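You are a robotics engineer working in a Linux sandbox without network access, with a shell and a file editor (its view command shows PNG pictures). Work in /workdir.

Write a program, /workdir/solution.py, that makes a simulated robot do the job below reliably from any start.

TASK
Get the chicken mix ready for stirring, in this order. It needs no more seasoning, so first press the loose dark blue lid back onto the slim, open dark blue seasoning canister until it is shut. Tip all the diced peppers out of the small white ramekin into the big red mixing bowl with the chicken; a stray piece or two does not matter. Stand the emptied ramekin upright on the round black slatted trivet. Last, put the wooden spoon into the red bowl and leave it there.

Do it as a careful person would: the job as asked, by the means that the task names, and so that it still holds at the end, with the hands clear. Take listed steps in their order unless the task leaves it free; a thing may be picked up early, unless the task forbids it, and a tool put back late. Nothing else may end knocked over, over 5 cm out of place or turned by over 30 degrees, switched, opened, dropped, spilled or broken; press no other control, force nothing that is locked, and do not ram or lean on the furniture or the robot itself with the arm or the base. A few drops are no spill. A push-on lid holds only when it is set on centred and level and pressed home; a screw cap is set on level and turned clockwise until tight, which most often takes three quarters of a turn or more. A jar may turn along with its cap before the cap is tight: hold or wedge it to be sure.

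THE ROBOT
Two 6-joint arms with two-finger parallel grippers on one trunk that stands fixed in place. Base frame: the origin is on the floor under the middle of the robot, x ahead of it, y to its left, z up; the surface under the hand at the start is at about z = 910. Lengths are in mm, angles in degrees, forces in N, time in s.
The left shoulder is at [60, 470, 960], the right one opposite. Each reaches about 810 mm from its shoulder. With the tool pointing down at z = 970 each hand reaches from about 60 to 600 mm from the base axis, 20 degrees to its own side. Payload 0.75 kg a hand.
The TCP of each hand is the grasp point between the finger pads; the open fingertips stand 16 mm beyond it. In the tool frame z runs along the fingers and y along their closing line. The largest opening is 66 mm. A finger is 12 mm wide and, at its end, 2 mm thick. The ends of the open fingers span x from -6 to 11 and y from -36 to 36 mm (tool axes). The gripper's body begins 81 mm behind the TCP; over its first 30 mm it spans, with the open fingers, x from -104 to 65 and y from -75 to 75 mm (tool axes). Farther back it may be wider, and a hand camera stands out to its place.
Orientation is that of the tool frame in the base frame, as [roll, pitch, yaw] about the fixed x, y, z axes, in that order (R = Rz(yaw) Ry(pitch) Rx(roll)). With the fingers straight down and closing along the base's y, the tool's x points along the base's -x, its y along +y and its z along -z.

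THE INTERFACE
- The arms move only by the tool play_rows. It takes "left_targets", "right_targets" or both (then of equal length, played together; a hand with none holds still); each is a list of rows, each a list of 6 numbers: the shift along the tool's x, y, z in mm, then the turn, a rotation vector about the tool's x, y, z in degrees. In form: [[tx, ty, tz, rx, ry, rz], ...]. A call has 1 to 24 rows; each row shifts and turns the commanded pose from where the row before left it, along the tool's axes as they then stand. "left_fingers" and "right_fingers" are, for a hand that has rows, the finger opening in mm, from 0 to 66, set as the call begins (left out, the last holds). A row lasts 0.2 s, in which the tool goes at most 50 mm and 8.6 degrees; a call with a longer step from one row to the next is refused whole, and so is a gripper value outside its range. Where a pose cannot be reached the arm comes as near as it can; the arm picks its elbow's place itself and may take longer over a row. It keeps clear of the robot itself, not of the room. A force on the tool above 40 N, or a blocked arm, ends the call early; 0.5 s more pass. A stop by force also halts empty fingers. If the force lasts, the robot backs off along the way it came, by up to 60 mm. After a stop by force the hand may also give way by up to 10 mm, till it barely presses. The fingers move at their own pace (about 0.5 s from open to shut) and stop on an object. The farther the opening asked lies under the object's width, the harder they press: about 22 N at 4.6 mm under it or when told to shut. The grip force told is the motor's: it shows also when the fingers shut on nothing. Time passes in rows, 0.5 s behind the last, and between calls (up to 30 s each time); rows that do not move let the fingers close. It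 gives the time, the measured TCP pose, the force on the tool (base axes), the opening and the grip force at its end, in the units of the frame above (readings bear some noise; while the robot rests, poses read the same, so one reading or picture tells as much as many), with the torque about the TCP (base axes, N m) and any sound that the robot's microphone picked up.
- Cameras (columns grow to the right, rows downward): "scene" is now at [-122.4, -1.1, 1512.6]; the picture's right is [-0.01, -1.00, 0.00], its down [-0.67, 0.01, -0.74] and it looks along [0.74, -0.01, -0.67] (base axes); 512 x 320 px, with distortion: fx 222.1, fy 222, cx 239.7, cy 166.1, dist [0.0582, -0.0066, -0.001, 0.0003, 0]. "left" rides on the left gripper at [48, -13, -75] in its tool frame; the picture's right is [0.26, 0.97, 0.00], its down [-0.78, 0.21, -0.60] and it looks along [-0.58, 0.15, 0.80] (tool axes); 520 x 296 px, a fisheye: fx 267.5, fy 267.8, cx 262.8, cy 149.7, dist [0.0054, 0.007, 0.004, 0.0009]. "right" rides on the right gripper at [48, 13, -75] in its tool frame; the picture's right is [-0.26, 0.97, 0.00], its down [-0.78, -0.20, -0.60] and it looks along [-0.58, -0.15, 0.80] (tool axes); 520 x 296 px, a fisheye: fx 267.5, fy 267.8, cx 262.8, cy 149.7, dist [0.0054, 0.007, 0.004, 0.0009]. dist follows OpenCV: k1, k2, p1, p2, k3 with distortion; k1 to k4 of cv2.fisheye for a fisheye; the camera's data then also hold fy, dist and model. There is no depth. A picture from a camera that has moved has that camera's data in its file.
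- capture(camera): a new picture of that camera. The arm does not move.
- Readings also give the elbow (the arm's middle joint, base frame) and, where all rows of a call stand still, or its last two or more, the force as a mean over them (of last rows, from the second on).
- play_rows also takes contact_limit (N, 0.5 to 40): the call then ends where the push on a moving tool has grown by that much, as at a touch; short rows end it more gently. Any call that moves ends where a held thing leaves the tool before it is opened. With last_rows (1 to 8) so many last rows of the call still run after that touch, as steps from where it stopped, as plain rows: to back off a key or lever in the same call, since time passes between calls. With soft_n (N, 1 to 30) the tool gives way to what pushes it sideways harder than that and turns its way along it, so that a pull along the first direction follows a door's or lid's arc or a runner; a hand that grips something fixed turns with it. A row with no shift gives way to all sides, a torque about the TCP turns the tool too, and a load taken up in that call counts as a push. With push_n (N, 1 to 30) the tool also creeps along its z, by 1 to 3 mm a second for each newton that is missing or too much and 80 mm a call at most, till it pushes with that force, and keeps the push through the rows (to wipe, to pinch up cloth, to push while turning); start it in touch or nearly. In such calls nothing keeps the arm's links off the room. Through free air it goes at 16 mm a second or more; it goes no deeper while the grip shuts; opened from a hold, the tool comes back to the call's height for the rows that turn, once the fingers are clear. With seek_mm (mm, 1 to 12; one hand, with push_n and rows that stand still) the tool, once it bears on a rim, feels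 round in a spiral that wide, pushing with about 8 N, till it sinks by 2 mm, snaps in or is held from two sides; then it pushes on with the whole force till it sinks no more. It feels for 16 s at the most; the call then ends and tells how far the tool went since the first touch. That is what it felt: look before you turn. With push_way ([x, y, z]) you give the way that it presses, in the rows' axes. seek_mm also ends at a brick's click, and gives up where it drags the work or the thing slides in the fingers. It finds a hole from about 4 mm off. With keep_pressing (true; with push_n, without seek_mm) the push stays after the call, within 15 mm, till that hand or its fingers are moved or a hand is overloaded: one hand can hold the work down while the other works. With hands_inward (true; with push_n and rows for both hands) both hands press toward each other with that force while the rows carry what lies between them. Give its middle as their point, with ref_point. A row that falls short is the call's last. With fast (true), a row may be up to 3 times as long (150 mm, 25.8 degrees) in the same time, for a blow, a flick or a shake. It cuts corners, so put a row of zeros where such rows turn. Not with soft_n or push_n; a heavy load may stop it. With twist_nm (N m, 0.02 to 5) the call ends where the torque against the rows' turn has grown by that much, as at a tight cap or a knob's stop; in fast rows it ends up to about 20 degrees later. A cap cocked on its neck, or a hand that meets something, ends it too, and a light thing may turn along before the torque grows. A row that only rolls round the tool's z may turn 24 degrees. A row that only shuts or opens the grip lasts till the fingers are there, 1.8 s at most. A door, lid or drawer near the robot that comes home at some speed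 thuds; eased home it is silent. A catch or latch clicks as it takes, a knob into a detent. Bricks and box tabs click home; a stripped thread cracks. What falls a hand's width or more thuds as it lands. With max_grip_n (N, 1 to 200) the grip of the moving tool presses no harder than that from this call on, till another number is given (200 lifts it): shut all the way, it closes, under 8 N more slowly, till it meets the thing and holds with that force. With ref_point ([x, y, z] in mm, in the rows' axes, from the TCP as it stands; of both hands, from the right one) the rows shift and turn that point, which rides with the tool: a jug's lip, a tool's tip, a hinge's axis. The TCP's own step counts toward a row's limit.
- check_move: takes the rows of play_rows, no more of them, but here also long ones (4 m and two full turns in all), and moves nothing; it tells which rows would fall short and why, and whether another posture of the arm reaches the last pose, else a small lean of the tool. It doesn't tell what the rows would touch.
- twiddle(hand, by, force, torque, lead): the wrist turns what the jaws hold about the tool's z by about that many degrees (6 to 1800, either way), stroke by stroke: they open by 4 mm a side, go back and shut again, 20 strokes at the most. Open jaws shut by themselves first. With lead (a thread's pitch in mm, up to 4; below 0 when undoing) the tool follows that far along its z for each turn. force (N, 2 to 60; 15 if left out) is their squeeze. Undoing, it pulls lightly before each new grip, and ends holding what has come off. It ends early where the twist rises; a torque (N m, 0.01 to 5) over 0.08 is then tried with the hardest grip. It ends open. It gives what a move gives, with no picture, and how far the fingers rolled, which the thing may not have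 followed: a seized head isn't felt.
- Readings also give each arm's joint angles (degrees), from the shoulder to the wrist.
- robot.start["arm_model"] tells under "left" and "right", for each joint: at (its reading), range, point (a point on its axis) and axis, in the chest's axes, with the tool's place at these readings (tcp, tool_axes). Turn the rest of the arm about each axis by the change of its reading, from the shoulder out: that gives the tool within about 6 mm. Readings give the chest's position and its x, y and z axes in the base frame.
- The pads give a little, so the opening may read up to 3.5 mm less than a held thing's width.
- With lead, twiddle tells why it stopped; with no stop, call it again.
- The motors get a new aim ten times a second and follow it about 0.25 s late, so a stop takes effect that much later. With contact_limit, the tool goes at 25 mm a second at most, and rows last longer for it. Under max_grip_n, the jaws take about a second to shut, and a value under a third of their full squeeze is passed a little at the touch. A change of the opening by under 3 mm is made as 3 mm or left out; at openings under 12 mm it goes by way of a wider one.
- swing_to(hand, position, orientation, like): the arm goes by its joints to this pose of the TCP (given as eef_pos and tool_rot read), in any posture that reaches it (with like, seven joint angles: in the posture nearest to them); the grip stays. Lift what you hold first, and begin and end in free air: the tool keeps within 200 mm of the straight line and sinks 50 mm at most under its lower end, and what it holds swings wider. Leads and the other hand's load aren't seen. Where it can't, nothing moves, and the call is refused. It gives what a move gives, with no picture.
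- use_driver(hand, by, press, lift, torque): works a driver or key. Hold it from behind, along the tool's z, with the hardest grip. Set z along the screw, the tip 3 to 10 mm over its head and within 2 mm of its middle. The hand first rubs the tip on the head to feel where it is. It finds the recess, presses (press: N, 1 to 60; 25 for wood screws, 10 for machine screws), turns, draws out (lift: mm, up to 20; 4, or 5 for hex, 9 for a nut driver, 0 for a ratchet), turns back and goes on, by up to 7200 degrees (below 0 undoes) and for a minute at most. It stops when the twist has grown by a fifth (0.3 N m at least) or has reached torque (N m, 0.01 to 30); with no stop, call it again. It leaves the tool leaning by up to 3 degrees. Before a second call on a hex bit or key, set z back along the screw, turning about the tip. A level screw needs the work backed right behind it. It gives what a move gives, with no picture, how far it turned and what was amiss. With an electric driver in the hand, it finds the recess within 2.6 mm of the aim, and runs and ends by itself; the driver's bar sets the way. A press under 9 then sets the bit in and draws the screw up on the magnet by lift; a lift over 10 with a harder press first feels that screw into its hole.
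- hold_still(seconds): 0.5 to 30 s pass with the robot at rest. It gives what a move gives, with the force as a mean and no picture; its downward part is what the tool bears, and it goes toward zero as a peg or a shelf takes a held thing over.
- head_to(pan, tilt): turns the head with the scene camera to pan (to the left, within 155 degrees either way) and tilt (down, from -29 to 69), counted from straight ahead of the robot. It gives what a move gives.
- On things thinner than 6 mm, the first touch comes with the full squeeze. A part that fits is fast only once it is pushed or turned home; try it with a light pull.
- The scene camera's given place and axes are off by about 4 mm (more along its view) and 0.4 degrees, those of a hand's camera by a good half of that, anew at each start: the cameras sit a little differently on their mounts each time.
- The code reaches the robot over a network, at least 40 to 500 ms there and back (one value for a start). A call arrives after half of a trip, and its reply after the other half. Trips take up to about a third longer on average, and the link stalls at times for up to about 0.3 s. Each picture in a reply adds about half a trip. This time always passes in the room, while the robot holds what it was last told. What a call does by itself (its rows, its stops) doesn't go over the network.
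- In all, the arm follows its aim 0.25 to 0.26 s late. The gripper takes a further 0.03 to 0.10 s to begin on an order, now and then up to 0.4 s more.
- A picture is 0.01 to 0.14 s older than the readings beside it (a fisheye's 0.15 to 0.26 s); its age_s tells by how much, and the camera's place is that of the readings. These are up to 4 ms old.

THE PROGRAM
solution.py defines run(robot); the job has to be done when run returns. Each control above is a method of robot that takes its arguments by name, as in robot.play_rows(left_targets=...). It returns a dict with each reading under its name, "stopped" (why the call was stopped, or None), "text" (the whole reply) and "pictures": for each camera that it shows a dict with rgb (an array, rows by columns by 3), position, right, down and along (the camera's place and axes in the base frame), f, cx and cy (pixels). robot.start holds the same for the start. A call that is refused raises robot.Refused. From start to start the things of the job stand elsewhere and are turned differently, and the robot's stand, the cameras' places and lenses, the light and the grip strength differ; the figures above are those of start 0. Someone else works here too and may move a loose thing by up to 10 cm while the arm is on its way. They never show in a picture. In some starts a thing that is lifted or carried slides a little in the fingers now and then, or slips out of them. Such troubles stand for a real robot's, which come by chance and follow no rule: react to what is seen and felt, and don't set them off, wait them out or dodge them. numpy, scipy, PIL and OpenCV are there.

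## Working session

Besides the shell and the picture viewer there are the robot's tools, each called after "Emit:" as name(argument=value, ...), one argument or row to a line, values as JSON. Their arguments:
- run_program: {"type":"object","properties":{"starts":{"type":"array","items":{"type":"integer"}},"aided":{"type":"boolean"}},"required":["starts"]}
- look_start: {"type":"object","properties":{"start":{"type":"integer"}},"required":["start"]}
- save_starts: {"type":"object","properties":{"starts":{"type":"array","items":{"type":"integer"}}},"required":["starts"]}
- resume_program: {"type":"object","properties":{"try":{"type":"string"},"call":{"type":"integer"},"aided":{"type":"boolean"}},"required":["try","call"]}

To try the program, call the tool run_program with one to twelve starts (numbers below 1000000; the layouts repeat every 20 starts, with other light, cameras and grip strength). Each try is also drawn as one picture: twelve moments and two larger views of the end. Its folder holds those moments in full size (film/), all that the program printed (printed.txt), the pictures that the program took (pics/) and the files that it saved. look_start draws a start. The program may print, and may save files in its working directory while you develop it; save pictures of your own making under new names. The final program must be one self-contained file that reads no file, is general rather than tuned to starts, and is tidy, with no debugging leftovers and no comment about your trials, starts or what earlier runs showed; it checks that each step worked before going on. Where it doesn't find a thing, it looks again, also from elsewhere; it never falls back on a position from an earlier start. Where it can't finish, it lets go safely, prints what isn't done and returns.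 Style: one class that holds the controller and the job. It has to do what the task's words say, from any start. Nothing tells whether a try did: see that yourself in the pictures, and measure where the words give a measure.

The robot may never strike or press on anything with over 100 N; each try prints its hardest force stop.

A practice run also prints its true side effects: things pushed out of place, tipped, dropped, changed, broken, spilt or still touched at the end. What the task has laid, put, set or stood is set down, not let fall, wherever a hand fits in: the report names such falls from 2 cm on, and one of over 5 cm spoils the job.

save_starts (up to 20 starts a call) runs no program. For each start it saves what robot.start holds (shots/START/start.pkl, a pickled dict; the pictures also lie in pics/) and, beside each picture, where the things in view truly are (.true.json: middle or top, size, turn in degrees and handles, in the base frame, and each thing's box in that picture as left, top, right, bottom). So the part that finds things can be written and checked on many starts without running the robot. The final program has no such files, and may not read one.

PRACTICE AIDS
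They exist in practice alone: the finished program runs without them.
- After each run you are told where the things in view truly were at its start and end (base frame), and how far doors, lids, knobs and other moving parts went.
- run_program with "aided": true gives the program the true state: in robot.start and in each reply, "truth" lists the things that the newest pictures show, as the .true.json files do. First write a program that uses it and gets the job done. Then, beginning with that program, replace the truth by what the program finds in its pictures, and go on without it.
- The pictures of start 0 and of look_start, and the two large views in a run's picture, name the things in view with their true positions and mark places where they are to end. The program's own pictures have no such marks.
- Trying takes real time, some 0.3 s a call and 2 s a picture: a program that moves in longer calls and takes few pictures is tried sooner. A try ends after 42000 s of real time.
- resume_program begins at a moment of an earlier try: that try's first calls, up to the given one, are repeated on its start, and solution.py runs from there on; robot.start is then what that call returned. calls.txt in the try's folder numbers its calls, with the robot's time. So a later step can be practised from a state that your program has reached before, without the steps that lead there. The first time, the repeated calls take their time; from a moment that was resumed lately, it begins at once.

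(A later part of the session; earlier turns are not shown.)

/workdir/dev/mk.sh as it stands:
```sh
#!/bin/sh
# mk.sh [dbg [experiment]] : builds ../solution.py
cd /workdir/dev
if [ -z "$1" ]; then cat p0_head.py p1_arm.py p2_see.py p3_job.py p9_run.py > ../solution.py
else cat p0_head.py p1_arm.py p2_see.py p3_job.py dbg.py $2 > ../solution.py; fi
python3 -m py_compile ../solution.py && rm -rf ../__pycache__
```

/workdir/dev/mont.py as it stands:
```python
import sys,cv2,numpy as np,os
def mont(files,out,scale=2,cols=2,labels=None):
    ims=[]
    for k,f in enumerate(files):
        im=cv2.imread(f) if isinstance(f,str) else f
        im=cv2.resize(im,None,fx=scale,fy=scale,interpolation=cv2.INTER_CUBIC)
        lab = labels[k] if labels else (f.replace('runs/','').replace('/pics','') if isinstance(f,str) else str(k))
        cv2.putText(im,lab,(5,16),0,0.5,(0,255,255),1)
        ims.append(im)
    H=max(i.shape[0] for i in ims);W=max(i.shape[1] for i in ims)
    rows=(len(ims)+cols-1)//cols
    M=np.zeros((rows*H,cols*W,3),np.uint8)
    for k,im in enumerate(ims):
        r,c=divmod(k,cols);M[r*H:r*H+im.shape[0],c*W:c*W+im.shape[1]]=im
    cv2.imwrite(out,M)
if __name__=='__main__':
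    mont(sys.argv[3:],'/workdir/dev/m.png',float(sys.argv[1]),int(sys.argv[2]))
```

```bash
cd /workdir/dev; sed -n 331,650p p3_job.py; cat p9_run.py
```

```text
            rot = leaning(heading, -22.0)
            return self.at["lid"] + 160 * Z - rot @ self.arm[hand].camera[0], rot

        self.at["lid"] = self.at["canister"] * (1, 1, 0) + (WORKTOP + 106.5) * Z
        bearing, around = self.bearing(hand, self.at["lid"]), np.arange(0, 360, 3.0)
        heading, q = self.choose(hand, [(0.1 * abs(turned - 225), bearing + turned, [over(bearing + turned)]) for turned in range(0, 360, 15)])
        self.travel(hand, *over(heading), q, fingers=66)
        for _ in range(3):
            view, last = self.look(hand), self.at["lid"]
            seen = self.spot(view, "lid", last, 130)
            if not seen:
                raise RuntimeError("the lid is not on the canister")
            ray = seen.pos + 7 * Z - view.pos
            self.at["lid"] = view.pos + ray * (last[2] + 7 - view.pos[2]) / ray[2] - 7 * Z
            if np.linalg.norm(self.at["lid"] - last) < 25:
                break
            self.move(hand, over(heading))
        top = self.fit(view, lambda eye: [self.arc("coolness", 34.7, -2.0, around)], self.at["lid"] + 7 * Z, np.eye(3), [4, 4, 8, 2, 2, 0.01])
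        if top.match < 0.3:
            raise RuntimeError("the lid is not on the canister")
        self.at["lid"], self.at["canister"] = top.pos - 7 * Z, top.pos - 113.5 * Z
        shifts = np.vstack([circle(radius, 0.0, around) for radius in np.arange(2, 23, 0.7)])
        rim, beyond = (self.sample(self.shade(view, "warmth"), self.project(view, top.pos + shifts[:, None] + circle(radius, -5.5, around)))
                       for radius in (31.8, 35.0))
        brass = ramp(rim - np.maximum(beyond, 0), 0.03, 0.18).sum(1)
        return shifts[brass > 0.9 * brass.max()].mean(0) if brass.max() > 7 else None

    def high_side(self, hand):
        """The heading of the side on which the lid rides high and bares the canister's brass rim, or None if none shows."""
        def beside(heading):
            rot = leaning(heading, 35.0)
            return self.at["lid"] + 22 * Z - 52 * flat(heading) - rot @ TIP, rot

        sides, bared = [], []
        for wanted in (80, -50):
            heading, q = self.choose(hand, [(abs(heading - wanted), heading, [beside(heading)]) for heading in range(-90, 91, 10)])
            self.travel(hand, *beside(heading), q)
            view = self.look(hand)
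            facing = heading_of(view.pos - self.at["lid"]) + np.arange(-50.0, 51.0, 5.0)
            pixels = self.project(view, self.at["lid"] + circle(32.6, 0, facing) + np.arange(-9, 11, 0.25)[:, None, None] * Z)
            seen = self.sample(view.free, pixels, "constant").min(0) > 0.9
            sides.extend(facing[seen])
            bared.extend(0.25 * (self.sample(self.shade(view, "wood"), pixels) > 0.5).sum(0)[seen])
        if np.sum(bared) < 6:
            return None
        headings = np.arange(0.0, 360.0, 5.0)
        expected = np.clip(0.5 + 6 * np.cos(np.radians(headings[:, None] - sides)), 0, 5)
        return headings[((np.minimum(bared, 5) - expected) ** 2).sum(1).argmin()]

    def nudge_lid(self, hand, shift):
        """Pushes the lid on by that shift with the edge of the shut fingers; much more would rock the canister and unseat the lid."""
        def at(ahead, up):
            corner, flare = (HEEL, 12.0) if roll else (TOE, 20.0)
            rot, overhang = leaning(heading_of(shift), lean, roll), 11 * np.tan(np.radians(max(flare - lean, 0)))
            return self.at["lid"] + up * Z + (ahead - 34.3 - overhang) * unit(shift) - rot @ corner, rot

        stroke, options = np.linalg.norm(shift) + 2.0, []
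        for lean, roll in product(range(-15, 36, 10), (0, 180)):
            options.append((0.4 * abs(lean - (15 if roll else 25)) + 10 * (not roll), (lean, roll), [at(10, 30), at(-10, -9), at(stroke, -6)]))
        (lean, roll), q = self.choose(hand, options)
        self.travel(hand, *at(10, 30), q, fingers=66)
        tilted = turn(np.cross(unit(shift), Z), min(3 + 0.6 * stroke, 10.5))
        top = self.best_fit(self.look(hand), "lid", [(self.at["lid"] + 7 * Z, tilted)], [5, 5, 3, 2, 2, 0.01])
        if top.match < 0.45:
            raise RuntimeError("the lid can't be made out")
        self.at["lid"] = top.pos - 9 * Z
        self.move(hand, at(-11, 28), fingers=0, rest=3)
        self.settle(hand, *at(-9, -8), 1.0, 2, step=8)
        self.settle(hand, *at(stroke, -6), 1.2, 1, step=2)
        self.move(hand, at(stroke - 14, -7), step=2)
        self.at["canister"] = self.at["lid"] + shift - 106.5 * Z

    def press_lid(self, hand, most):
        """Presses on the lid's middle, ever harder up to that force, until it snaps home."""
        def at(up):
            rot = leaning(self.bearing(hand, self.at["lid"]), lean)
            return self.at["lid"] + (8 + up) * Z - rot @ HEEL, rot

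        options = []
        for lean in (15, 25, 35):
            options.append((0.2 * lean, lean, [at(30), at(0)]))
        lean, q = self.choose(hand, options)
        self.travel(hand, *at(30), q, fingers=0)
        self.settle(hand, *at(10), 1.2, 2)
        self.move(hand, at(0), step=3)
        for force in (9, 15, 20, 23, 26, 29, 32):
            if self.snapped or force > most or np.linalg.norm(self.now[hand + "_ft_force"]) > 35:
                break
            self.press(hand, *at(0), *np.linspace(force - 5, force, 5))
        self.move(hand, at(22), step=5)

    def shut_canister(self):
        if not self.snapped and not self.lid_is_on():
            self.put_lid_on()
        hand = self.hand_for("canister")
        presses = 0
        for _ in range(10):
            if self.snapped:
                return
            shift = self.look_down_on_lid(hand)
            if shift is None:
                heading = self.high_side(hand)
                if heading is None and presses % 3 < 2:
                    self.press_lid(hand, 32 if presses else 20)
                    presses += 1
                    continue
                presses += heading is None
                shift = 4 * flat(heading or 0.0)
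            self.nudge_lid(hand, shift)
        raise RuntimeError("the lid has not snapped home")

    # ---------------------------------------------------------------- the ramekin
    # It is pinched by its wall, with the hand's camera looking into it, and is tipped by rolling the hand over.

    @staticmethod
    def pinch(foot, heading, side, up=0.0):
        """The pose that pinches the wall of a ramekin standing at 'foot', which then is on that side (left: 1) of the fingers."""
        rot = leaning(heading, 45.0, 180.0)
        return foot + turn(Z, heading) @ (9.0, -46.0 * side, 58.0 - 19.0 + up) - rot @ TIP, rot

    def pouring(self, hand, start, side, rim, axes):
        """The ways to tip a ramekin, whose rim and axes are given in the tool's, over the bowl, from the pose 'start'."""
        bowl, shape = self.at["bowl"], rim + np.vstack([rings(0, 49), rings(-58, 45)]) @ axes.T
        bearing = self.bearing(hand, bowl)
        for short, offset in product((0, 20, 40, 60), range(-90, 91, 15)):
            poses = []
            for part in np.linspace(0, 1, 7):
                rot = leaning(bearing + offset, 45 + 52 * part ** 1.5, 180 * (1 - side * part))
                height = WORKTOP + 112 - min((BODY @ rot.T)[:, 2].min() - 21, (shape @ rot.T)[:, 2].min() - 30 * (1 - 2 * part))
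                poses.append(((bowl - short * (1.5 - part) * flat(bearing) - rot @ rim) * (1, 1, 0) + height * Z, rot))
            yield 0.5 * short + 0.1 * abs(offset), poses, [self.above(hand, *start, poses[0][0][2]), *poses]

    def standing(self, hand, start, rim, axes):
        """The ways to stand a held ramekin on the trivet, from the pose 'start'."""
        level = turn(np.degrees(np.cross(start[1] @ axes[:, 2], Z))) @ start[1]
        for yaw in range(-120, 121, 15):
            rot = turn(Z, yaw) @ level
            pos = self.at["trivet"] + (18 + 58) * Z - rot @ rim
            outward = abs((pos - TOOL_LENGTH * rot[:, 2])[1]) - abs(self.arm[hand].shoulder[1])
            yield 0.1 * abs(yaw) + 0.3 * max(outward, 0), (pos, rot), [(pos * (1, 1, 0) + start[0][2] * Z, rot), (pos, rot)]

    def take_ramekin(self):
        def uses(grip):
            pos, rot = self.pinch(foot, *grip)
            return self.pouring(hand, (pos, rot), grip[1], rot.T @ (foot + 58 * Z - pos), rot.T)

        hand = self.hand_for("ramekin")
        foot, options = self.at["ramekin"], []
        for offset, side in product(range(-100, 101, 10), (1, -1)):
            heading = self.bearing(hand, foot) + offset
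            poses = [self.pinch(foot - 55 * flat(heading), heading, side, 70), self.pinch(foot, heading, side)]
            options.append((0.1 * abs(offset), (heading, side), poses))
        (heading, side), q = self.choose_grip(hand, options, uses)
        self.travel(hand, *self.pinch(foot - 55 * flat(heading), heading, side, 70), q, fingers=18)
        self.find(hand, "ramekin")
        self.settle(hand, *self.pinch(self.at["ramekin"], heading, side, 33), 1.5, 1)
        self.sight(hand, "ramekin", 40)
        self.settle(hand, *self.pinch(self.at["ramekin"], heading, side, 25), 1.0, 2)
        self.move(hand, self.pinch(self.at["ramekin"], heading, side), step=5)
        self.grip(hand, 0)
        self.take_up(hand, "ramekin", 18, (9, 10), self.at["ramekin"] + 58 * Z)
        self.side = side
        self.move(hand, self.pinch(self.at["ramekin"], heading, side, 20), step=5)
        self.check_load(hand, 5.0)

    def peppers_left(self, hand):
        """The share of the ramekin's inside that is still green or yellow; red may be the bowl, mirrored in the glaze."""
        view, load = self.check_load(hand), self.arm[hand].load
        pos, rot = self.pose(hand)
        inside = np.vstack([circle(radius, 0.0, np.arange(0, 360, 100 / radius)) for radius in np.arange(1, 43, 1.7)])
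        pixels = self.project(view, pos + (load.pos + inside @ load.rot.T) @ rot.T)
        seen = self.sample(view.free, pixels, "constant") > 0.9
        return (self.sample(self.shade(view, "greenish"), pixels)[seen] > 0.6).mean()

    def tip_peppers(self):
        self.clear_hands()
        self.survey("ramekin", "bowl", "trivet")
        self.take_ramekin()
        hand = self.hand_for("ramekin")
        load = self.arm[hand].load
        self.rise(hand, 1100.0, step=15)
        self.survey("bowl")
        for _ in range(3):
            poses, _ = self.choose(hand, self.pouring(hand, self.pose(hand), self.side, load.pos, load.rot), self.joints(hand))
            self.move(hand, self.above(hand, *self.pose(hand), poses[0][0][2]), poses[0], step=20, swing=4)
            if not self.has_moved("bowl"):
                break
        self.check_load(hand)
        self.move(hand, *poses[1:], step=12, swing=3.5)
        for _ in range(4):
            if self.peppers_left(hand) < 0.02:
                break
            self.move(hand, *[poses[-2], poses[-1]] * 2, swing=7)
        left = self.peppers_left(hand)
        self.move(hand, *poses[-2::-1], step=20)
        if left > 0.05:
            raise RuntimeError("peppers are still in the ramekin")

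    def stand_ramekin(self):
        hand = self.hand_for("ramekin")
        if not self.arm[hand].load:
            self.take_ramekin()
            self.rise(hand, 1100.0, step=15)
        load = self.arm[hand].load
        self.check_load(hand)
        self.survey("trivet")
        for _ in range(3):
            (pos, rot), _ = self.choose(hand, self.standing(hand, self.pose(hand), load.pos, load.rot), self.joints(hand))
            self.move(hand, self.above(hand, pos, rot, self.pose(hand)[0][2]), step=25)
            if not self.has_moved("trivet"):
                break
        self.move(hand, (pos + 25 * Z, rot), step=20)
        self.check_load(hand)
        rot = turn(np.degrees(np.cross(rot @ load.rot[:, 2], Z))) @ rot
        self.lower(hand, self.at["trivet"] + (18 + 58) * Z - rot @ load.pos, rot, 12.0)
        self.at["ramekin"] = self.pose(hand)[0] + rot @ load.pos - 58 * Z
        self.let_go(hand)
        if self.sight(hand, "ramekin") > 20:
            raise RuntimeError("the ramekin doesn't stand where it was set")

    # ---------------------------------------------------------------- the spoon

    def spoon_grip(self, along, flip, lean, roll, up=0.0):
        """The pose that holds the handle so far from the head, leaning along the handle and rolled about it."""
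        axes = turn(Z, heading_of(self.axes["spoon"][:, 0]))
        rot = axes @ turn(X, roll) @ leaning(0.0, lean, flip)
        return self.at["spoon"] + axes @ (-along, 0, 10) + (9.0 - TIP[2]) * rot[:, 2] - TIP[0] * rot[:, 0] + up * Z, rot

    def laying(self, hand, start, head, axes):
        """The ways to lay a held spoon with its head on the food and its handle on the bowl's rim."""
        for yaw, roll, aside in product(range(0, 360, 15), range(-30, 31, 15), (0, 30, -30, 55, -55)):
            spoon = turn(Z, yaw) @ turn(Y, 20.0) @ turn(X, roll)
            rest = self.at["bowl"] + turn(Z, yaw) @ (-np.sqrt(133 ** 2 - aside ** 2), aside, 112 + 6)
            rot = spoon @ axes.T
            pos = rest + 160 * spoon[:, 0] - rot @ head
            cost = 1.2 * abs(roll) + 0.4 * abs(aside) + 0.03 * np.linalg.norm(turn_between(start[1], rot))
            yield cost, (pos, rot), [self.above(hand, *start, 1080.0), self.above(hand, pos, rot, 1080.0), (pos, rot)]

    def take_spoon(self, hand):
        def uses(grip):
            pos, rot = self.spoon_grip(*grip)
            return self.laying(hand, (pos, rot), rot.T @ (self.at["spoon"] + 10 * Z - pos), rot.T @ self.axes["spoon"])

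        options = [(0.2 * (grip[0] - 88) + 0.2 * abs(grip[2]) + 0.8 * abs(grip[3]), grip, [self.spoon_grip(*grip, up) for up in (60, 0)])
                   for grip in product((88, 125), (0, 180), range(-30, 46, 15), range(-24, 25, 8))]
        grip, q = self.choose_grip(hand, options, uses)
        self.travel(hand, *self.above(hand, *self.spoon_grip(*grip), 1030.0), q, fingers=28)
        self.find(hand, "spoon")
        self.settle(hand, *self.spoon_grip(*grip, 30), 1.5, 1)
        self.sight(hand, "spoon", 30)
        self.lower(hand, *self.spoon_grip(*grip, 3), 5.0)
        self.grip(hand, 0)
        self.take_up(hand, "spoon", 28, (0, 7), self.at["spoon"] + 10 * Z, self.axes["spoon"])
        self.move(hand, self.spoon_grip(*grip, 30), step=6)
        self.check_load(hand)

    def spoon_is_in(self):
        self.clear_hands()
        self.survey("bowl")
        return self.spot(self.look("scene"), "spoon in the bowl", self.at["bowl"], 84) is not None

    def lay_spoon(self):
        if self.spoon_is_in():
            return
        self.survey("spoon")
        hand = self.hand_for("spoon")
        self.take_spoon(hand)
        load = self.arm[hand].load
        self.rise(hand, 1080.0, step=20)
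        self.check_load(hand)
        self.has_moved("bowl")
        for _ in range(3):
            (pos, rot), _ = self.choose(hand, self.laying(hand, self.pose(hand), load.pos, load.rot), self.joints(hand))
            self.move(hand, self.above(hand, pos, rot, 1090.0), step=25)
            if not self.has_moved("bowl"):
                break
        self.check_load(hand)
        self.lower(hand, pos, rot, 14.0)
        self.let_go(hand)
        if not self.spoon_is_in():
            raise RuntimeError("the spoon doesn't lie in the bowl")

    # ---------------------------------------------------------------- the job

    def clear_hands(self):
        """Sets down whatever is still held and takes both hands back to where they started."""
        for hand, arm in self.arm.items():
            for _ in range(3):
                try:
                    if arm.load:
                        self.put_back(hand)
                    self.park(hand)
                    break
                except RuntimeError as trouble:
                    print("while clearing the %s hand: %s" % (hand, trouble))

    def attempt(self, words, step):
        """Tries a step up to six times, and tells whether it worked."""
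        for _ in range(6):
            try:
                step()
                return True
            except RuntimeError as trouble:
                print("could not %s: %s" % (words, trouble))
                self.clear_hands()
        return False

    def run(self):
        steps = [("shut the canister", self.shut_canister), ("tip the peppers into the bowl", self.tip_peppers),
                 ("stand the ramekin on the trivet", self.stand_ramekin), ("put the spoon into the bowl", self.lay_spoon)]
        while steps and self.attempt(*steps[0]):
            steps.pop(0)
        self.clear_hands()
        print("not done: " + "; ".join(words for words, _ in steps) if steps else "done")
def run(robot):
    Cook(robot).run()
```

```bash
cd /workdir/dev; cat dbg.py; cat e10.py; cat e12.py; cat last.sh; cat off.py
```

```text
import pickle, builtins, os, traceback
np.set_printoptions(precision=1, suppress=True, linewidth=220)
_print = builtins.print
def log(*a):
    with open('log.txt', 'a') as f: _print(*a, file=f)
def print(*a): _print(*a); log('PRINT', *a)
def rv(R): return Rotation.from_matrix(R).as_rotvec(degrees=True)
TN = {'lidded canister': 'seasoning canister', 'lid': 'canister lid', 'canister': 'seasoning canister', 'ramekin': 'ramekin', 'bowl': 'mixing bowl', 'trivet': 'trivet', 'spoon': 'wooden spoon'}
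class Dbg(Cook):
    n = 0; calls = 0; trace = []; long = 90; quiet = True
    def __init__(s, robot):
        s.truth = {}; s.pics = []; s.fits = []; s.tnote(robot.start)
        super().__init__(robot); s.fits = []
    def tnote(s, r):
        for t in r.get('truth') or []:
            if isinstance(t, dict) and 'name' in t: s.truth[t['name']] = t
    def T(s, n):
        t = s.truth.get(TN[n])
        if not t: return np.full(3, np.nan)
        c = np.array(t['centre'], float)
        if n == 'lid' and c[2] > 1000: return c - 3.5 * Z
        if n == 'spoon': return c + 108.5 * flat(t['yaw']) - 12 * Z
        return c - SIZE[n.split()[-1]][1] / 2 * Z
    def tt(s, n):
        t = s.truth.get(TN[n]); return '%s %s tilt %s yaw %s' % (n, t['centre'], t['tilt'], t['yaw']) if t else ''
    def call(s, name, **a):
        r = super().call(name, **a); s.tnote(r); s.calls += 1
        if r['stopped']: log('   STOP', s.calls, name, r['stopped'][:s.long])
        extra = [l for l in r['text'].split('\n') if not l.startswith(('t:', 'left', 'right', 'chest', 'head ', 'taken', 'truth', 'stop'))]
        if extra: log('   TEXT', s.calls, extra)
        return r
    def view_of(s, picture, pos, rot):
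        v = Cook.view_of(picture, pos, rot); v.raw = picture['rgb']; return v
    def look(s, c):
        for _, old, *_ in s.pics[-3:-2]: old.rgb = None; old.shades = {}; old.free = old.free.astype(np.uint8)
        v = super().look(c); s.pics.append((c, v, {k: x for k, x in s.now.items() if k not in ('pictures', 'text', 'truth')}, {h: (a.offsets, a.load and dict(vars(a.load))) for h, a in s.arm.items()}, dict(s.truth), dict(s.at))); s.fits = []; return v
    def fit(s, view, outline, *a, **k):
        f = super().fit(view, outline, *a, **k)
        pts = np.vstack([p for _, p, _ in outline(f.rot.T @ (view.pos - f.pos))])
        s.fits.append((f.match, s.project(view, f.pos + pts @ f.rot.T), f.pos.copy(), f.rot)); return f
    def spot(s, view, name, near, reach):
        f = super().spot(view, name, near, reach); s.score = f.score if f else 0; s.last = f.pos if f else np.full(3, np.nan); return f
    def show(s, tag):
        v = s.pics[-1][1]; im = cv2.resize(v.raw[:, :, ::-1], None, fx=2, fy=2, interpolation=cv2.INTER_CUBIC)
        if s.fits:
            for a in max(s.fits, key=lambda f: f[0])[1]:
                if np.abs(a).max() < 2000: cv2.circle(im, tuple(int(round(k * 2 + .5)) for k in a), 1, (0, 255, 0), -1)
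        cv2.imwrite('d%02d_%s.jpg' % (len(s.pics) - 1, tag), im)
    def st(s, h, tag=''):
        p, R = s.pose(h)
        log('%-12s c%d t=%.0f' % (tag, s.calls, s.now['t']), 'pos', p, 'lead', s.arm[h].aim[0] - p, 'F', np.array(s.now[h + '_ft_force']), 'w', s.now[h + '_width'], 'g', s.now[h + '_finger_force'], 'q', s.joints(h).round().astype(int))
    def survey(s, *names):
        super().survey(*names); log('survey c%d' % s.calls, *['%s %s %s' % (n, s.at[n][:2], (s.at[n] - s.T(n))[:2]) for n in names])
    def sight(s, hand, name, search=0., view=None, *a, **k):
        s.score = 0; s.fits = []
        try:
            off = super().sight(hand, name, search, view, *a, **k); return off
        finally:
            s.show(name.split()[0]); log(' sight v%d' % (len(s.pics) - 1), name, s.at[name], 'err', s.at[name] - s.T(name), 'off', s.arm[hand].offsets, 'score %.2f' % s.score, 'match', '%.2f/%d' % (max([0] + [f[0] for f in s.fits]), len(s.fits)))
    def check_load(s, hand, *a, **k):
        l = s.arm[hand].load
        try: return super().check_load(hand, *a, **k)
        finally:
            s.show('held'); p, R = s.pose(hand)
            log(' load v%d' % (len(s.pics) - 1), l.name, l.pos, 'tilt', (R @ l.rot)[:2, 2] * 57.3, 'at', p + R @ l.pos, 'w', s.now[hand + '_width'], 'g', s.now[hand + '_finger_force'], 'match', '%.2f/%d' % (max([0] + [f[0] for f in s.fits]), len(s.fits)), '| true', s.tt(l.name), s.tt('canister') if l.name == 'lid' else '')
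    def choose(s, hand, *a, **k):
        c, q = super().choose(hand, *a, **k); log(' choose', c if np.isscalar(c) or (isinstance(c, tuple) and len(c) == 4) else '', q.round()); return c, q
    def lower(s, hand, pos, rot, *a):
        c = s.calls; s.trace = []
        try: super().lower(hand, pos, rot, *a)
        finally: log(' lower', s.calls - c, 'calls, end', s.pose(hand)[0] - pos, ' '.join('%.0f/%.1f/%.0f' % (w - pos[2], z - w, f) for w, z, f in s.trace))
    def peppers_left(s, hand):
        x = super().peppers_left(hand); log(' peppers %.3f' % x); return x
    def has_moved(s, n):
        a = s.at[n]; r = super().has_moved(n); log(' moved', n, r, s.last - a, 'score %.2f' % s.score); return r
    def lid_inside(s):
        i = super().lid_inside(); log(' inside %.1f true %.1f' % (i, s.T('lid')[0] - (s.T('bowl')[0] - 180)), s.at['lid'], 'score %.2f' % s.score, 'match %.2f' % s.fits[-1][0]); return i
    def travel(s, hand, *a, **k):
        super().travel(hand, *a, **k); s.st(hand, ' travel')
    def settle(s, hand, pos, rot, *a, **k):
        c = s.calls; s.first = None; super().settle(hand, pos, rot, *a, **k); s.quiet or log('   settle', s.calls - c, 'first', s.first - pos, 'end', s.pose(hand)[0] - pos)
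    def move(s, hand, *p, **k):
        r = super().move(hand, *p, **k); s.first = s.pose(hand)[0]; s.trace.append((p[-1][0][2], s.first[2], s.now[hand + '_ft_force'][2]))
        if np.linalg.norm(s.first - p[-1][0]) > 4 and not r: log('   move miss', s.first - p[-1][0])
        return r
    def grip(s, hand, o):
        super().grip(hand, o); s.st(hand, ' grip %.0f' % o)
    def press(s, hand, pos, rot, *f):
        super().press(hand, pos, rot, *f); s.st(hand, ' press %d' % f[-1])
    def mark(s, hand, tag):
        s.look(hand); s.show(tag); l, c = (s.truth[TN[n]] for n in ('lid', 'canister'))
        log(' mark v%d' % (len(s.pics) - 1), tag, 'lid-can', np.array(l['centre']) - c['centre'], 'tilt', l['tilt'], 'can', c['centre'], c['tilt'])
    def lid_shows_skirt(s, v):
        r = super().lid_shows_skirt(v); log(' upside down', r); return r
    def lidstate(s):
        l, c = (s.truth[TN[n]] for n in ('lid', 'canister')); d = np.array(l['centre']) - c['centre']
        return 'lid-can %d,%d,%d t%d high %.0f can %d,%d' % (*d, l['tilt'], heading_of(-d) % 360, *c['centre'][:2])
    def look_down_on_lid(s, hand):
        r = None
        try: r = super().look_down_on_lid(hand); return r
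        finally: s.show('down'); log('LID down v%d c%d' % (len(s.pics) - 1, s.calls), 'shift', r if r is None else r[:2], 'err', (s.at['lid'] - s.T('lid')), 'match %.2f' % max([0] + [f[0] for f in s.fits]), 'score %.2f' % s.score, s.lidstate())
    def nudge_lid(s, hand, shift):
        try: super().nudge_lid(hand, shift)
        finally: s.show('nudge'); log('LID nudge v%d' % (len(s.pics) - 1), 'err', s.at['lid'] - s.T('lid'), 'match %.2f' % max([0] + [f[0] for f in s.fits]))
    def choose_grip(s, hand, *a):
        import time; t = time.time(); g, q = super().choose_grip(hand, *a); log(' grip choice', np.round(g), q.round(), '%.1fs' % (time.time() - t)); return g, q
    def high_side(s, hand):
        h = super().high_side(hand); log('LID high', h); return h
    def save(s):
        for c, v, *_ in s.pics: v.rgb = None; v.shades = {}; v.free = v.free.astype(np.uint8)
        pickle.dump((s.robot.start, s.pics), open('views.pkl', 'wb'))
def run(robot):
    j = EXP(robot)
    try: j.run()
    except Exception: log(traceback.format_exc()[-700:])
    log('END t=%.0f calls %d' % (j.now['t'], j.calls), *[j.tt(n) for n in list(TN)[1:]]); j.save()
EXP = Dbg
class Resumed:
    """mix-in: carries on from a moment of an earlier try"""
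    def __init__(s, robot):
        import types
        start, views = pickle.load(open('/workdir/runs/%s/views.pkl' % s.origin, 'rb'))
        s.real = robot
        super().__init__(types.SimpleNamespace(start=start))
        s.robot = types.SimpleNamespace(start=start, Refused=robot.Refused, **{n: getattr(robot, n) for n in ('play_rows', 'capture', 'swing_to', 'head_to', 'hold_still')})
        s.now.update(robot.start)
        for h, a in s.arm.items(): a.aim = s.reading(h)
class E(Dbg):
    def attempt(s, words, step):
        log('STEP', words, 'c%d' % s.calls); return super().attempt(words, step)
    def spoon_is_in(s):
        r = super().spoon_is_in(); s.fits = []; s.show('end'); log('SPOON in', r, '%.2f' % s.score, s.tt('spoon')); return r
    def let_go(s, hand):
        n = s.arm[hand].load.name; s.look(hand); a = s.tt(n); super().let_go(hand); s.look(hand); s.show('letgo'); log('LETGO', a, '->', s.tt(n))
EXP = E
class E(Resumed, Dbg):
    origin = '056_start20'
    def let_go(s, hand):
        n = s.arm[hand].load.name; s.look(hand); a = s.tt(n); super().let_go(hand); s.look(hand); s.show('letgo'); log('LETGO', a, '->', s.tt(n))
    def run(s):
        log(s.attempt('shut', s.shut_canister))
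EXP = E
#!/bin/sh
# last.sh [pattern] : logs of the newest run_program call
cd /workdir; n=$(ls -dt runs/* | head -1 | sed 's/_start.*//')
for r in $(ls -d ${n}_start* | sort -V); do echo "== $r"; grep -E "${1:-.}" $r/log.txt | cut -c1-${2:-230}; done
# offline helpers: load a run's views with the current code
import pickle, sys, types, numpy as np
src = ''.join(open('/workdir/dev/' + f).read() for f in ('p0_head.py', 'p1_arm.py', 'p2_see.py', 'p3_job.py'))
exec(src)
np.set_printoptions(precision=1, suppress=True, linewidth=220)
def rv(R): return Rotation.from_matrix(R).as_rotvec(degrees=True)
def load(run):
    start, views = pickle.load(open('/workdir/runs/%s/views.pkl' % run, 'rb'))
    c = Cook(types.SimpleNamespace(start=start))
    out = []
    for cam, v, now, arms, truth, at in views:
        pic = dict(rgb=v.raw, f=v.focus[0], fy=v.focus[1], cx=v.centre[0], cy=v.centre[1], dist=v.dist, model='fisheye' if v.on_hand else 'x')
        w = Cook.view_of(pic, v.pos, v.rot); w.free = v.free.astype(np.float32); w.raw = v.raw
        out.append(types.SimpleNamespace(cam=cam, view=w, now=now, arms=arms, truth=truth, at=at))
    return c, out
def enter(c, s):
    c.now.update(s.now); c.at = dict(s.at)
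    for h, (sk, l) in s.arms.items():
        c.arm[h].offsets = sk; c.arm[h].load = l and types.SimpleNamespace(**l)
```

```bash
cd /workdir/dev; ./mk.sh dbg e10.py; free -m; df -h /workdir | tail -1
```

```text
               total        used        free      shared  buff/cache   available
Mem:            3984         321        3733          13         107        3663
Swap:              0           0           0
/dev/vda        252G  6.2G   75G   8% /
```

Emit:
run_program(
  starts=[62],
  aided=true,
)

```text
start 62: the program ran to its end; ended at 245 s after 176 calls; force stops 0; side effects: none; picture: runs/062_start62/film.png
truly, at the start (base frame, mm): seasoning canister middle [400.0, -180.0, 965.0], turned -90.0 degrees; ramekin middle [360.0, 290.0, 939.0], turned -90.0 degrees; mixing bowl middle [400.0, 50.0, 966.0], turned -90.0 degrees; trivet middle [340.0, 460.0, 919.0], turned -90.0 degrees; wooden spoon middle [537.0, -245.0, 922.0], turned -89.0 degrees; canister lid middle [340.0, -280.0, 914.0], turned -90.0 degrees; chip bowl middle [580.0, -650.0, 953.0], turned -90.0 degrees; top worktop unit drawer middle [458.0, 470.0, 780.0], slid to 0.0 (shut 0.0, open 475.0); spoon rest middle [537.0, -235.0, 917.0], turned -89.0 degrees
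truly, at the end (base frame, mm): seasoning canister middle [400.0, -178.0, 965.0], turned -85.0 degrees; ramekin middle [344.0, 470.0, 957.0], turned -51.0 degrees; mixing bowl middle [400.0, 50.0, 966.0], turned -91.0 degrees; trivet middle [340.0, 460.0, 919.0], turned -90.0 degrees; wooden spoon middle [390.0, 141.0, 1014.0], turned -107.0 degrees; canister lid middle [400.0, -178.0, 1018.0], turned -89.0 degrees; chip bowl middle [580.0, -650.0, 953.0], turned -90.0 degrees; top worktop unit drawer middle [458.0, 470.0, 780.0], slid to 0.0 (shut 0.0, open 475.0); spoon rest middle [529.0, -234.0, 917.0], turned -90.0 degrees; cheese bowl middle [600.0, 210.0, 946.0], turned -90.0 degrees
truly, parts that move: top worktop unit drawer slides from 0 (shut) to 475 (open) mm: 0 at the start, 0 to 0 on the way, 0 at the end; right pan cupboard door turns from 0 (shut) to 108 (open) degrees: 0 at the start, 0 to 0 on the way, 0 at the end; second worktop unit drawer slides from 0 (shut) to 475 (open) mm: 0 at the start, 0 to 0 on the way, 0 at the end
done
```

```bash
cd /workdir; dev/last.sh 'LID|STOP|PRINT|LETGO|SPOON|Error|END' 220
```

```text
== runs/062_start62
LETGO lid [387.0, -179.0, 1024.0] tilt 1 yaw -80.0 -> lid [387.0, -180.0, 1022.0] tilt 10 yaw -80.0
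LID down v16 c56 shift [13.3 -0.2] err [ 1.6 -0.3 -5.5] match 0.75 score 0.93 lid-can -13,0,57 t10 high 0 can 400,-180
LID nudge v17 err [-11.9  -1.   -1.4] match 0.94
LID down v18 c69 shift None err [ 1.1 -0.6 -5.2] match 0.95 score 0.83 lid-can 0,0,55 t0 high 180 can 400,-178
LID high None
LETGO ramekin [344.0, 470.0, 957.0] tilt 0 yaw -51.0 -> ramekin [344.0, 470.0, 957.0] tilt 0 yaw -51.0
SPOON in False 0.00 spoon [537.0, -245.0, 922.0] tilt 0 yaw -89.0
LETGO spoon [390.0, 143.0, 1014.0] tilt 23 yaw -107.0 -> spoon [390.0, 141.0, 1014.0] tilt 23 yaw -107.0
SPOON in True 0.96 spoon [390.0, 141.0, 1014.0] tilt 23 yaw -107.0
PRINT done
END t=244 calls 176 lid [400.0, -178.0, 1018.0] tilt 0 yaw -89.0 canister [400.0, -178.0, 965.0] tilt 0 yaw -85.0 ramekin [344.0, 470.0, 957.0] tilt 0 yaw -51.0 bowl [400.0, 50.0, 966.0] tilt 0 yaw -91.0 trivet [340.0, 4
```

View /workdir/runs/062_start62/film.png

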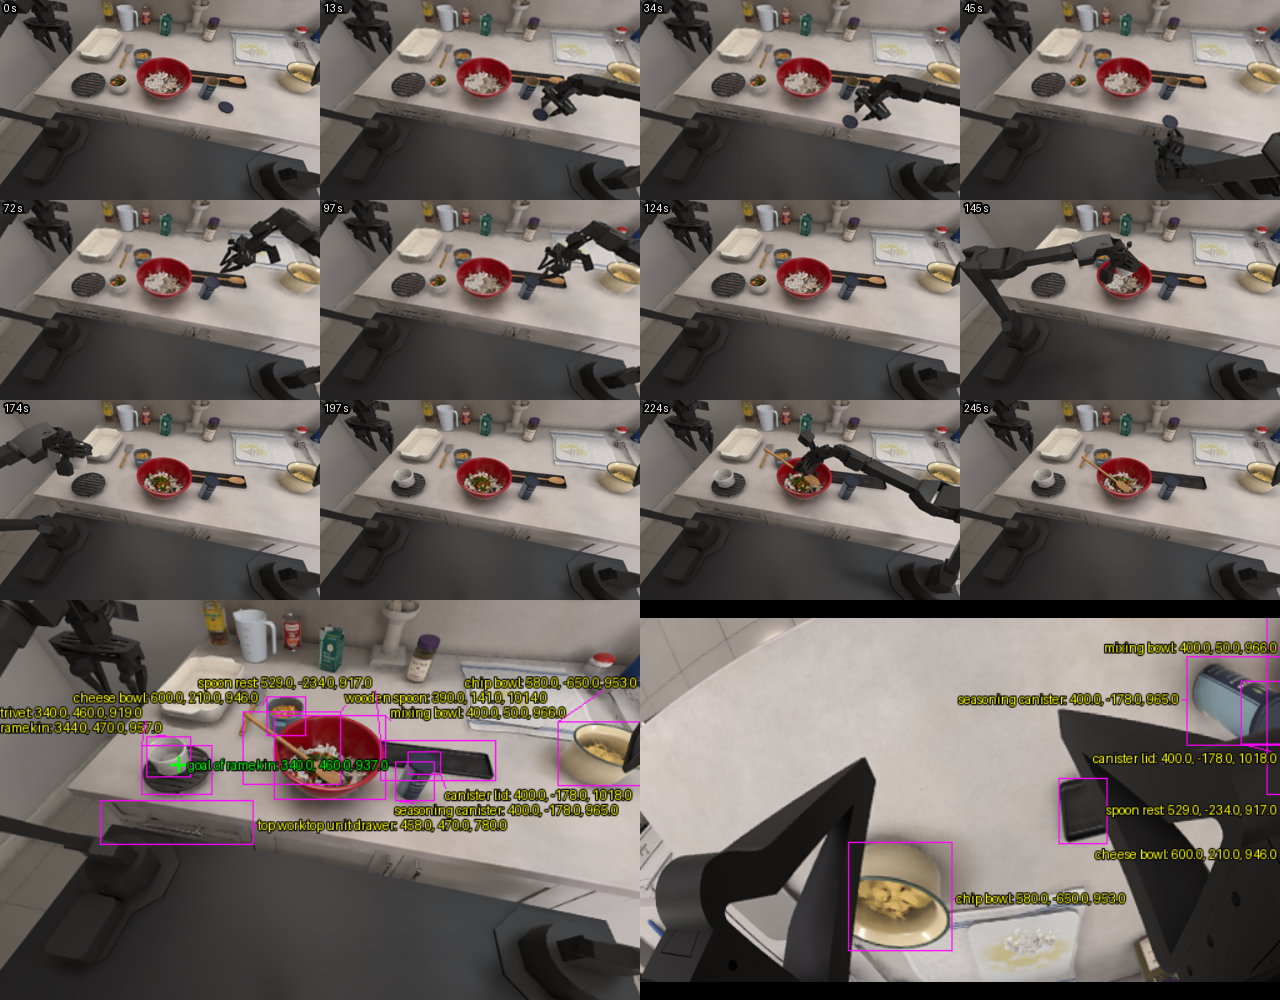

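```bash
cd /workdir; grep -E 'sight|load|LETGO|PRINT|upside|LID' runs/061_start20/log.txt | cut -c1-230; ls runs/061_start20 | head -80
```

```text
 sight v2 lid [ 331.6 -180.4  910.1] err [ 3.6 -1.4 -0.4] off [-0.1  0.3  0.  -1.3 -0.  -0.2] score 0.93 match 0.98/1
 sight v5 lid [ 278.9 -180.8  910.7] err [1.9 0.2 0.2] off [-0.3  0.4  0.  -1.3  0.  -0.5] score 0.98 match 0.98/1
 sight v8 lid [ 234.8 -235.7  909.2] err [ 0.8 -2.7 -1.3] off [-0.3  0.1 -0.  -1.7  0.8 -0.6] score 0.47 match 0.99/1
 upside down True
 sight v9 lid [ 234.7 -235.7  909.6] err [ 0.7 -2.7 -0.9] off [-0.3  0.1 -0.1 -1.7  1.  -0.7] score 0.63 match 0.96/1
 sight v10 lid [ 234.6 -235.7  910. ] err [ 0.6 -2.7 -0.5] off [-0.3  0.1 -0.1 -1.7  1.  -0.7] score 0.00 match 0.92/1
 load v11 lid [-4.1  6.1 40.1] tilt [15.9 -7.8] at [ 277.9 -236.7  969.6] w 5.6 g 23.2 match 0.82/10 | true lid [278.0, -233.0, 974.0] tilt 161 yaw 90.0 canister [401.0, -282.0, 965.0] tilt 0 yaw -87.0
 load v12 lid [-5.4  5.4 38.9] tilt [ 3.6 -1.3] at [ 377.3 -277.9 1084.1] w 5.6 g 23.4 match 0.73/10 | true lid [380.0, -275.0, 1080.0] tilt 2 yaw -112.0 canister [401.0, -282.0, 965.0] tilt 0 yaw -87.0
 sight v12 canister [ 384.2 -288.   913.1] err [-16.8  -6.    3.1] off [-0.5  0.4 -0.3 -1.7  0.9 -0.5] score 0.62 match 0.79/8
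 load v13 lid [-5.3  5.7 39.4] tilt [0.5 0.8] at [ 352.7 -282.2 1086.4] w 5.6 g 23.1 match 0.74/10 | true lid [353.0, -280.0, 1083.0] tilt 2 yaw -113.0 canister [401.0, -282.0, 965.0] tilt 0 yaw -87.0
 sight v13 canister [ 380.4 -286.7  912.5] err [-20.6  -4.7   2.5] off [-0.8  0.6 -0.5 -1.8  0.9 -0.4] score 0.73 match 0.77/8
 load v14 lid [-5.   6.7 41.2] tilt [-0.8  1.7] at [ 369.8 -285.9 1060.9] w 5.6 g 22.7 match 0.75/10 | true lid [368.0, -282.0, 1057.0] tilt 2 yaw -112.0 canister [401.0, -282.0, 965.0] tilt 0 yaw -87.0
 sight v14 canister [ 379.1 -288.3  910.3] err [-21.9  -6.3   0.3] off [-0.8  0.6 -0.5 -1.8  0.9 -0.4] score 0.00 match 0.57/2
LETGO lid [365.0, -283.0, 1024.0] tilt 1 yaw -112.0 -> lid [327.0, -307.0, 952.0] tilt 137 yaw -141.0
LID down v18 c65 shift None err [  8.3   3.2 106. ] match 0.01 score 0.50 lid-can -70,-52,-51 t180 high 37 can 401,-282
PRINT could not shut: the lid is not on the canister
 sight v22 lid [ 333.7 -337.8  909.9] err [ 2.7 -3.8 -0.6] off [-0.8  0.7 -0.5 -1.9  0.9 -0.4] score 0.78 match 0.97/1
 sight v25 lid [ 250.6 -236.4  909.2] err [ 5.6 -4.4 -1.3] off [-0.7  0.7 -0.5 -2.2  0.7 -0.3] score 0.72 match 0.83/8
 sight v28 lid [ 239.2 -196.6  909.3] err [ 4.2  0.4 -1.2] off [-0.7  0.7 -0.4 -2.2  0.8 -0.4] score 0.45 match 0.98/1
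 upside down True
 sight v29 lid [ 238.9 -197.2  909. ] err [ 3.9 -0.2 -1.5] off [-0.7  0.6 -0.4 -2.2  0.8 -0.5] score 0.64 match 0.98/1
 sight v30 lid [ 238.3 -197.3  908.8] err [ 3.3 -0.3 -1.7] off [-0.7  0.6 -0.4 -2.2  0.8 -0.5] score 0.00 match 0.95/1
 load v31 lid [-4.8  3.4 41.6] tilt [13.2 -5.3] at [ 283.2 -197.7  965.9] w 5.9 g 22.9 match 0.91/7 | true lid [280.0, -196.0, 971.0] tilt 165 yaw -139.0 canister [401.0, -282.0, 965.0] tilt 0 yaw -87.0
 load v32 lid [-5.4  3.8 41. ] tilt [0.2 1. ] at [ 378.3 -280.  1083.8] w 5.9 g 22.6 match 0.71/10 | true lid [377.0, -278.0, 1080.0] tilt 1 yaw 119.0 canister [401.0, -282.0, 965.0] tilt 0 yaw -87.0
 sight v32 canister [ 388.  -286.4  913.7] err [-13.   -4.4   3.7] off [-0.8  0.7 -0.5 -2.2  0.8 -0.4] score 0.64 match 0.83/8
 load v33 lid [-5.8  3.9 41.5] tilt [0.4 0.3] at [ 357.3 -282.  1087.9] w 5.9 g 23.2 match 0.72/10 | true lid [355.0, -281.0, 1084.0] tilt 1 yaw 119.0 canister [401.0, -282.0, 965.0] tilt 0 yaw -87.0
 sight v33 canister [ 400.8 -286.1  911.4] err [-0.2 -4.1  1.4] off [-0.9  0.8 -0.5 -2.3  0.8 -0.4] score 0.72 match 0.82/8
 load v34 lid [-6.9  4.1 42.8] tilt [ 0.2 -0.1] at [ 391.8 -282.3 1060.1] w 5.9 g 22.9 match 0.76/10 | true lid [387.0, -280.0, 1057.0] tilt 1 yaw 119.0 canister [401.0, -282.0, 965.0] tilt 0 yaw -87.0
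 sight v34 canister [ 400.7 -285.2  910.2] err [-0.3 -3.2  0.2] off [-0.9  0.8 -0.5 -2.3  0.8 -0.4] score 0.00 match 0.49/2
LETGO lid [387.0, -282.0, 1026.0] tilt 1 yaw 119.0 -> lid [386.0, -282.0, 1022.0] tilt 11 yaw 119.0
LID down v37 c128 shift [15.2 -1.2] err [  5.6 -10.7  -5.1] match 0.97 score 1.00 lid-can -15,0,57 t11 high 0 can 401,-282
LID nudge v38 err [-15.6  -7.   -3.7] match 0.95
LID down v39 c142 shift [-5.6  1.2] err [  4.9 -11.   -3.2] match 0.91 score 0.76 lid-can 6,-2,57 t8 high 162 can 401,-282
LID nudge v40 err [ 10.4 -12.1  -4.4] match 1.00
LID down v41 c156 shift None err [  5.3 -10.6  -3.4] match 1.00 score 0.87 lid-can 0,0,55 t0 high 180 can 402,-283
LID high None
calls.txt
d02_lid.jpg
d05_lid.jpg
d08_lid.jpg
d09_lid.jpg
d10_lid.jpg
d11_held.jpg
d12_canister.jpg
d12_held.jpg
d13_canister.jpg
d13_held.jpg
d14_canister.jpg
d14_held.jpg
d16_letgo.jpg
d18_down.jpg
d22_lid.jpg
d25_lid.jpg
d28_lid.jpg
d29_lid.jpg
d30_lid.jpg
d31_held.jpg
d32_canister.jpg
d32_held.jpg
d33_canister.jpg
d33_held.jpg
d34_canister.jpg
d34_held.jpg
d36_letgo.jpg
d37_down.jpg
d38_nudge.jpg
d39_down.jpg
d40_nudge.jpg
d41_down.jpg
film
film.png
log.txt
pics
printed.txt
solution.py
views.pkl
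```

```bash
cd /workdir; R=runs/061_start20; python3 dev/mont.py 0.7 2 $R/d12_canister.jpg $R/d13_canister.jpg $R/d14_canister.jpg $R/d32_canister.jpg $R/d33_canister.jpg $R/d34_canister.jpg
```

```text
(no output)
```

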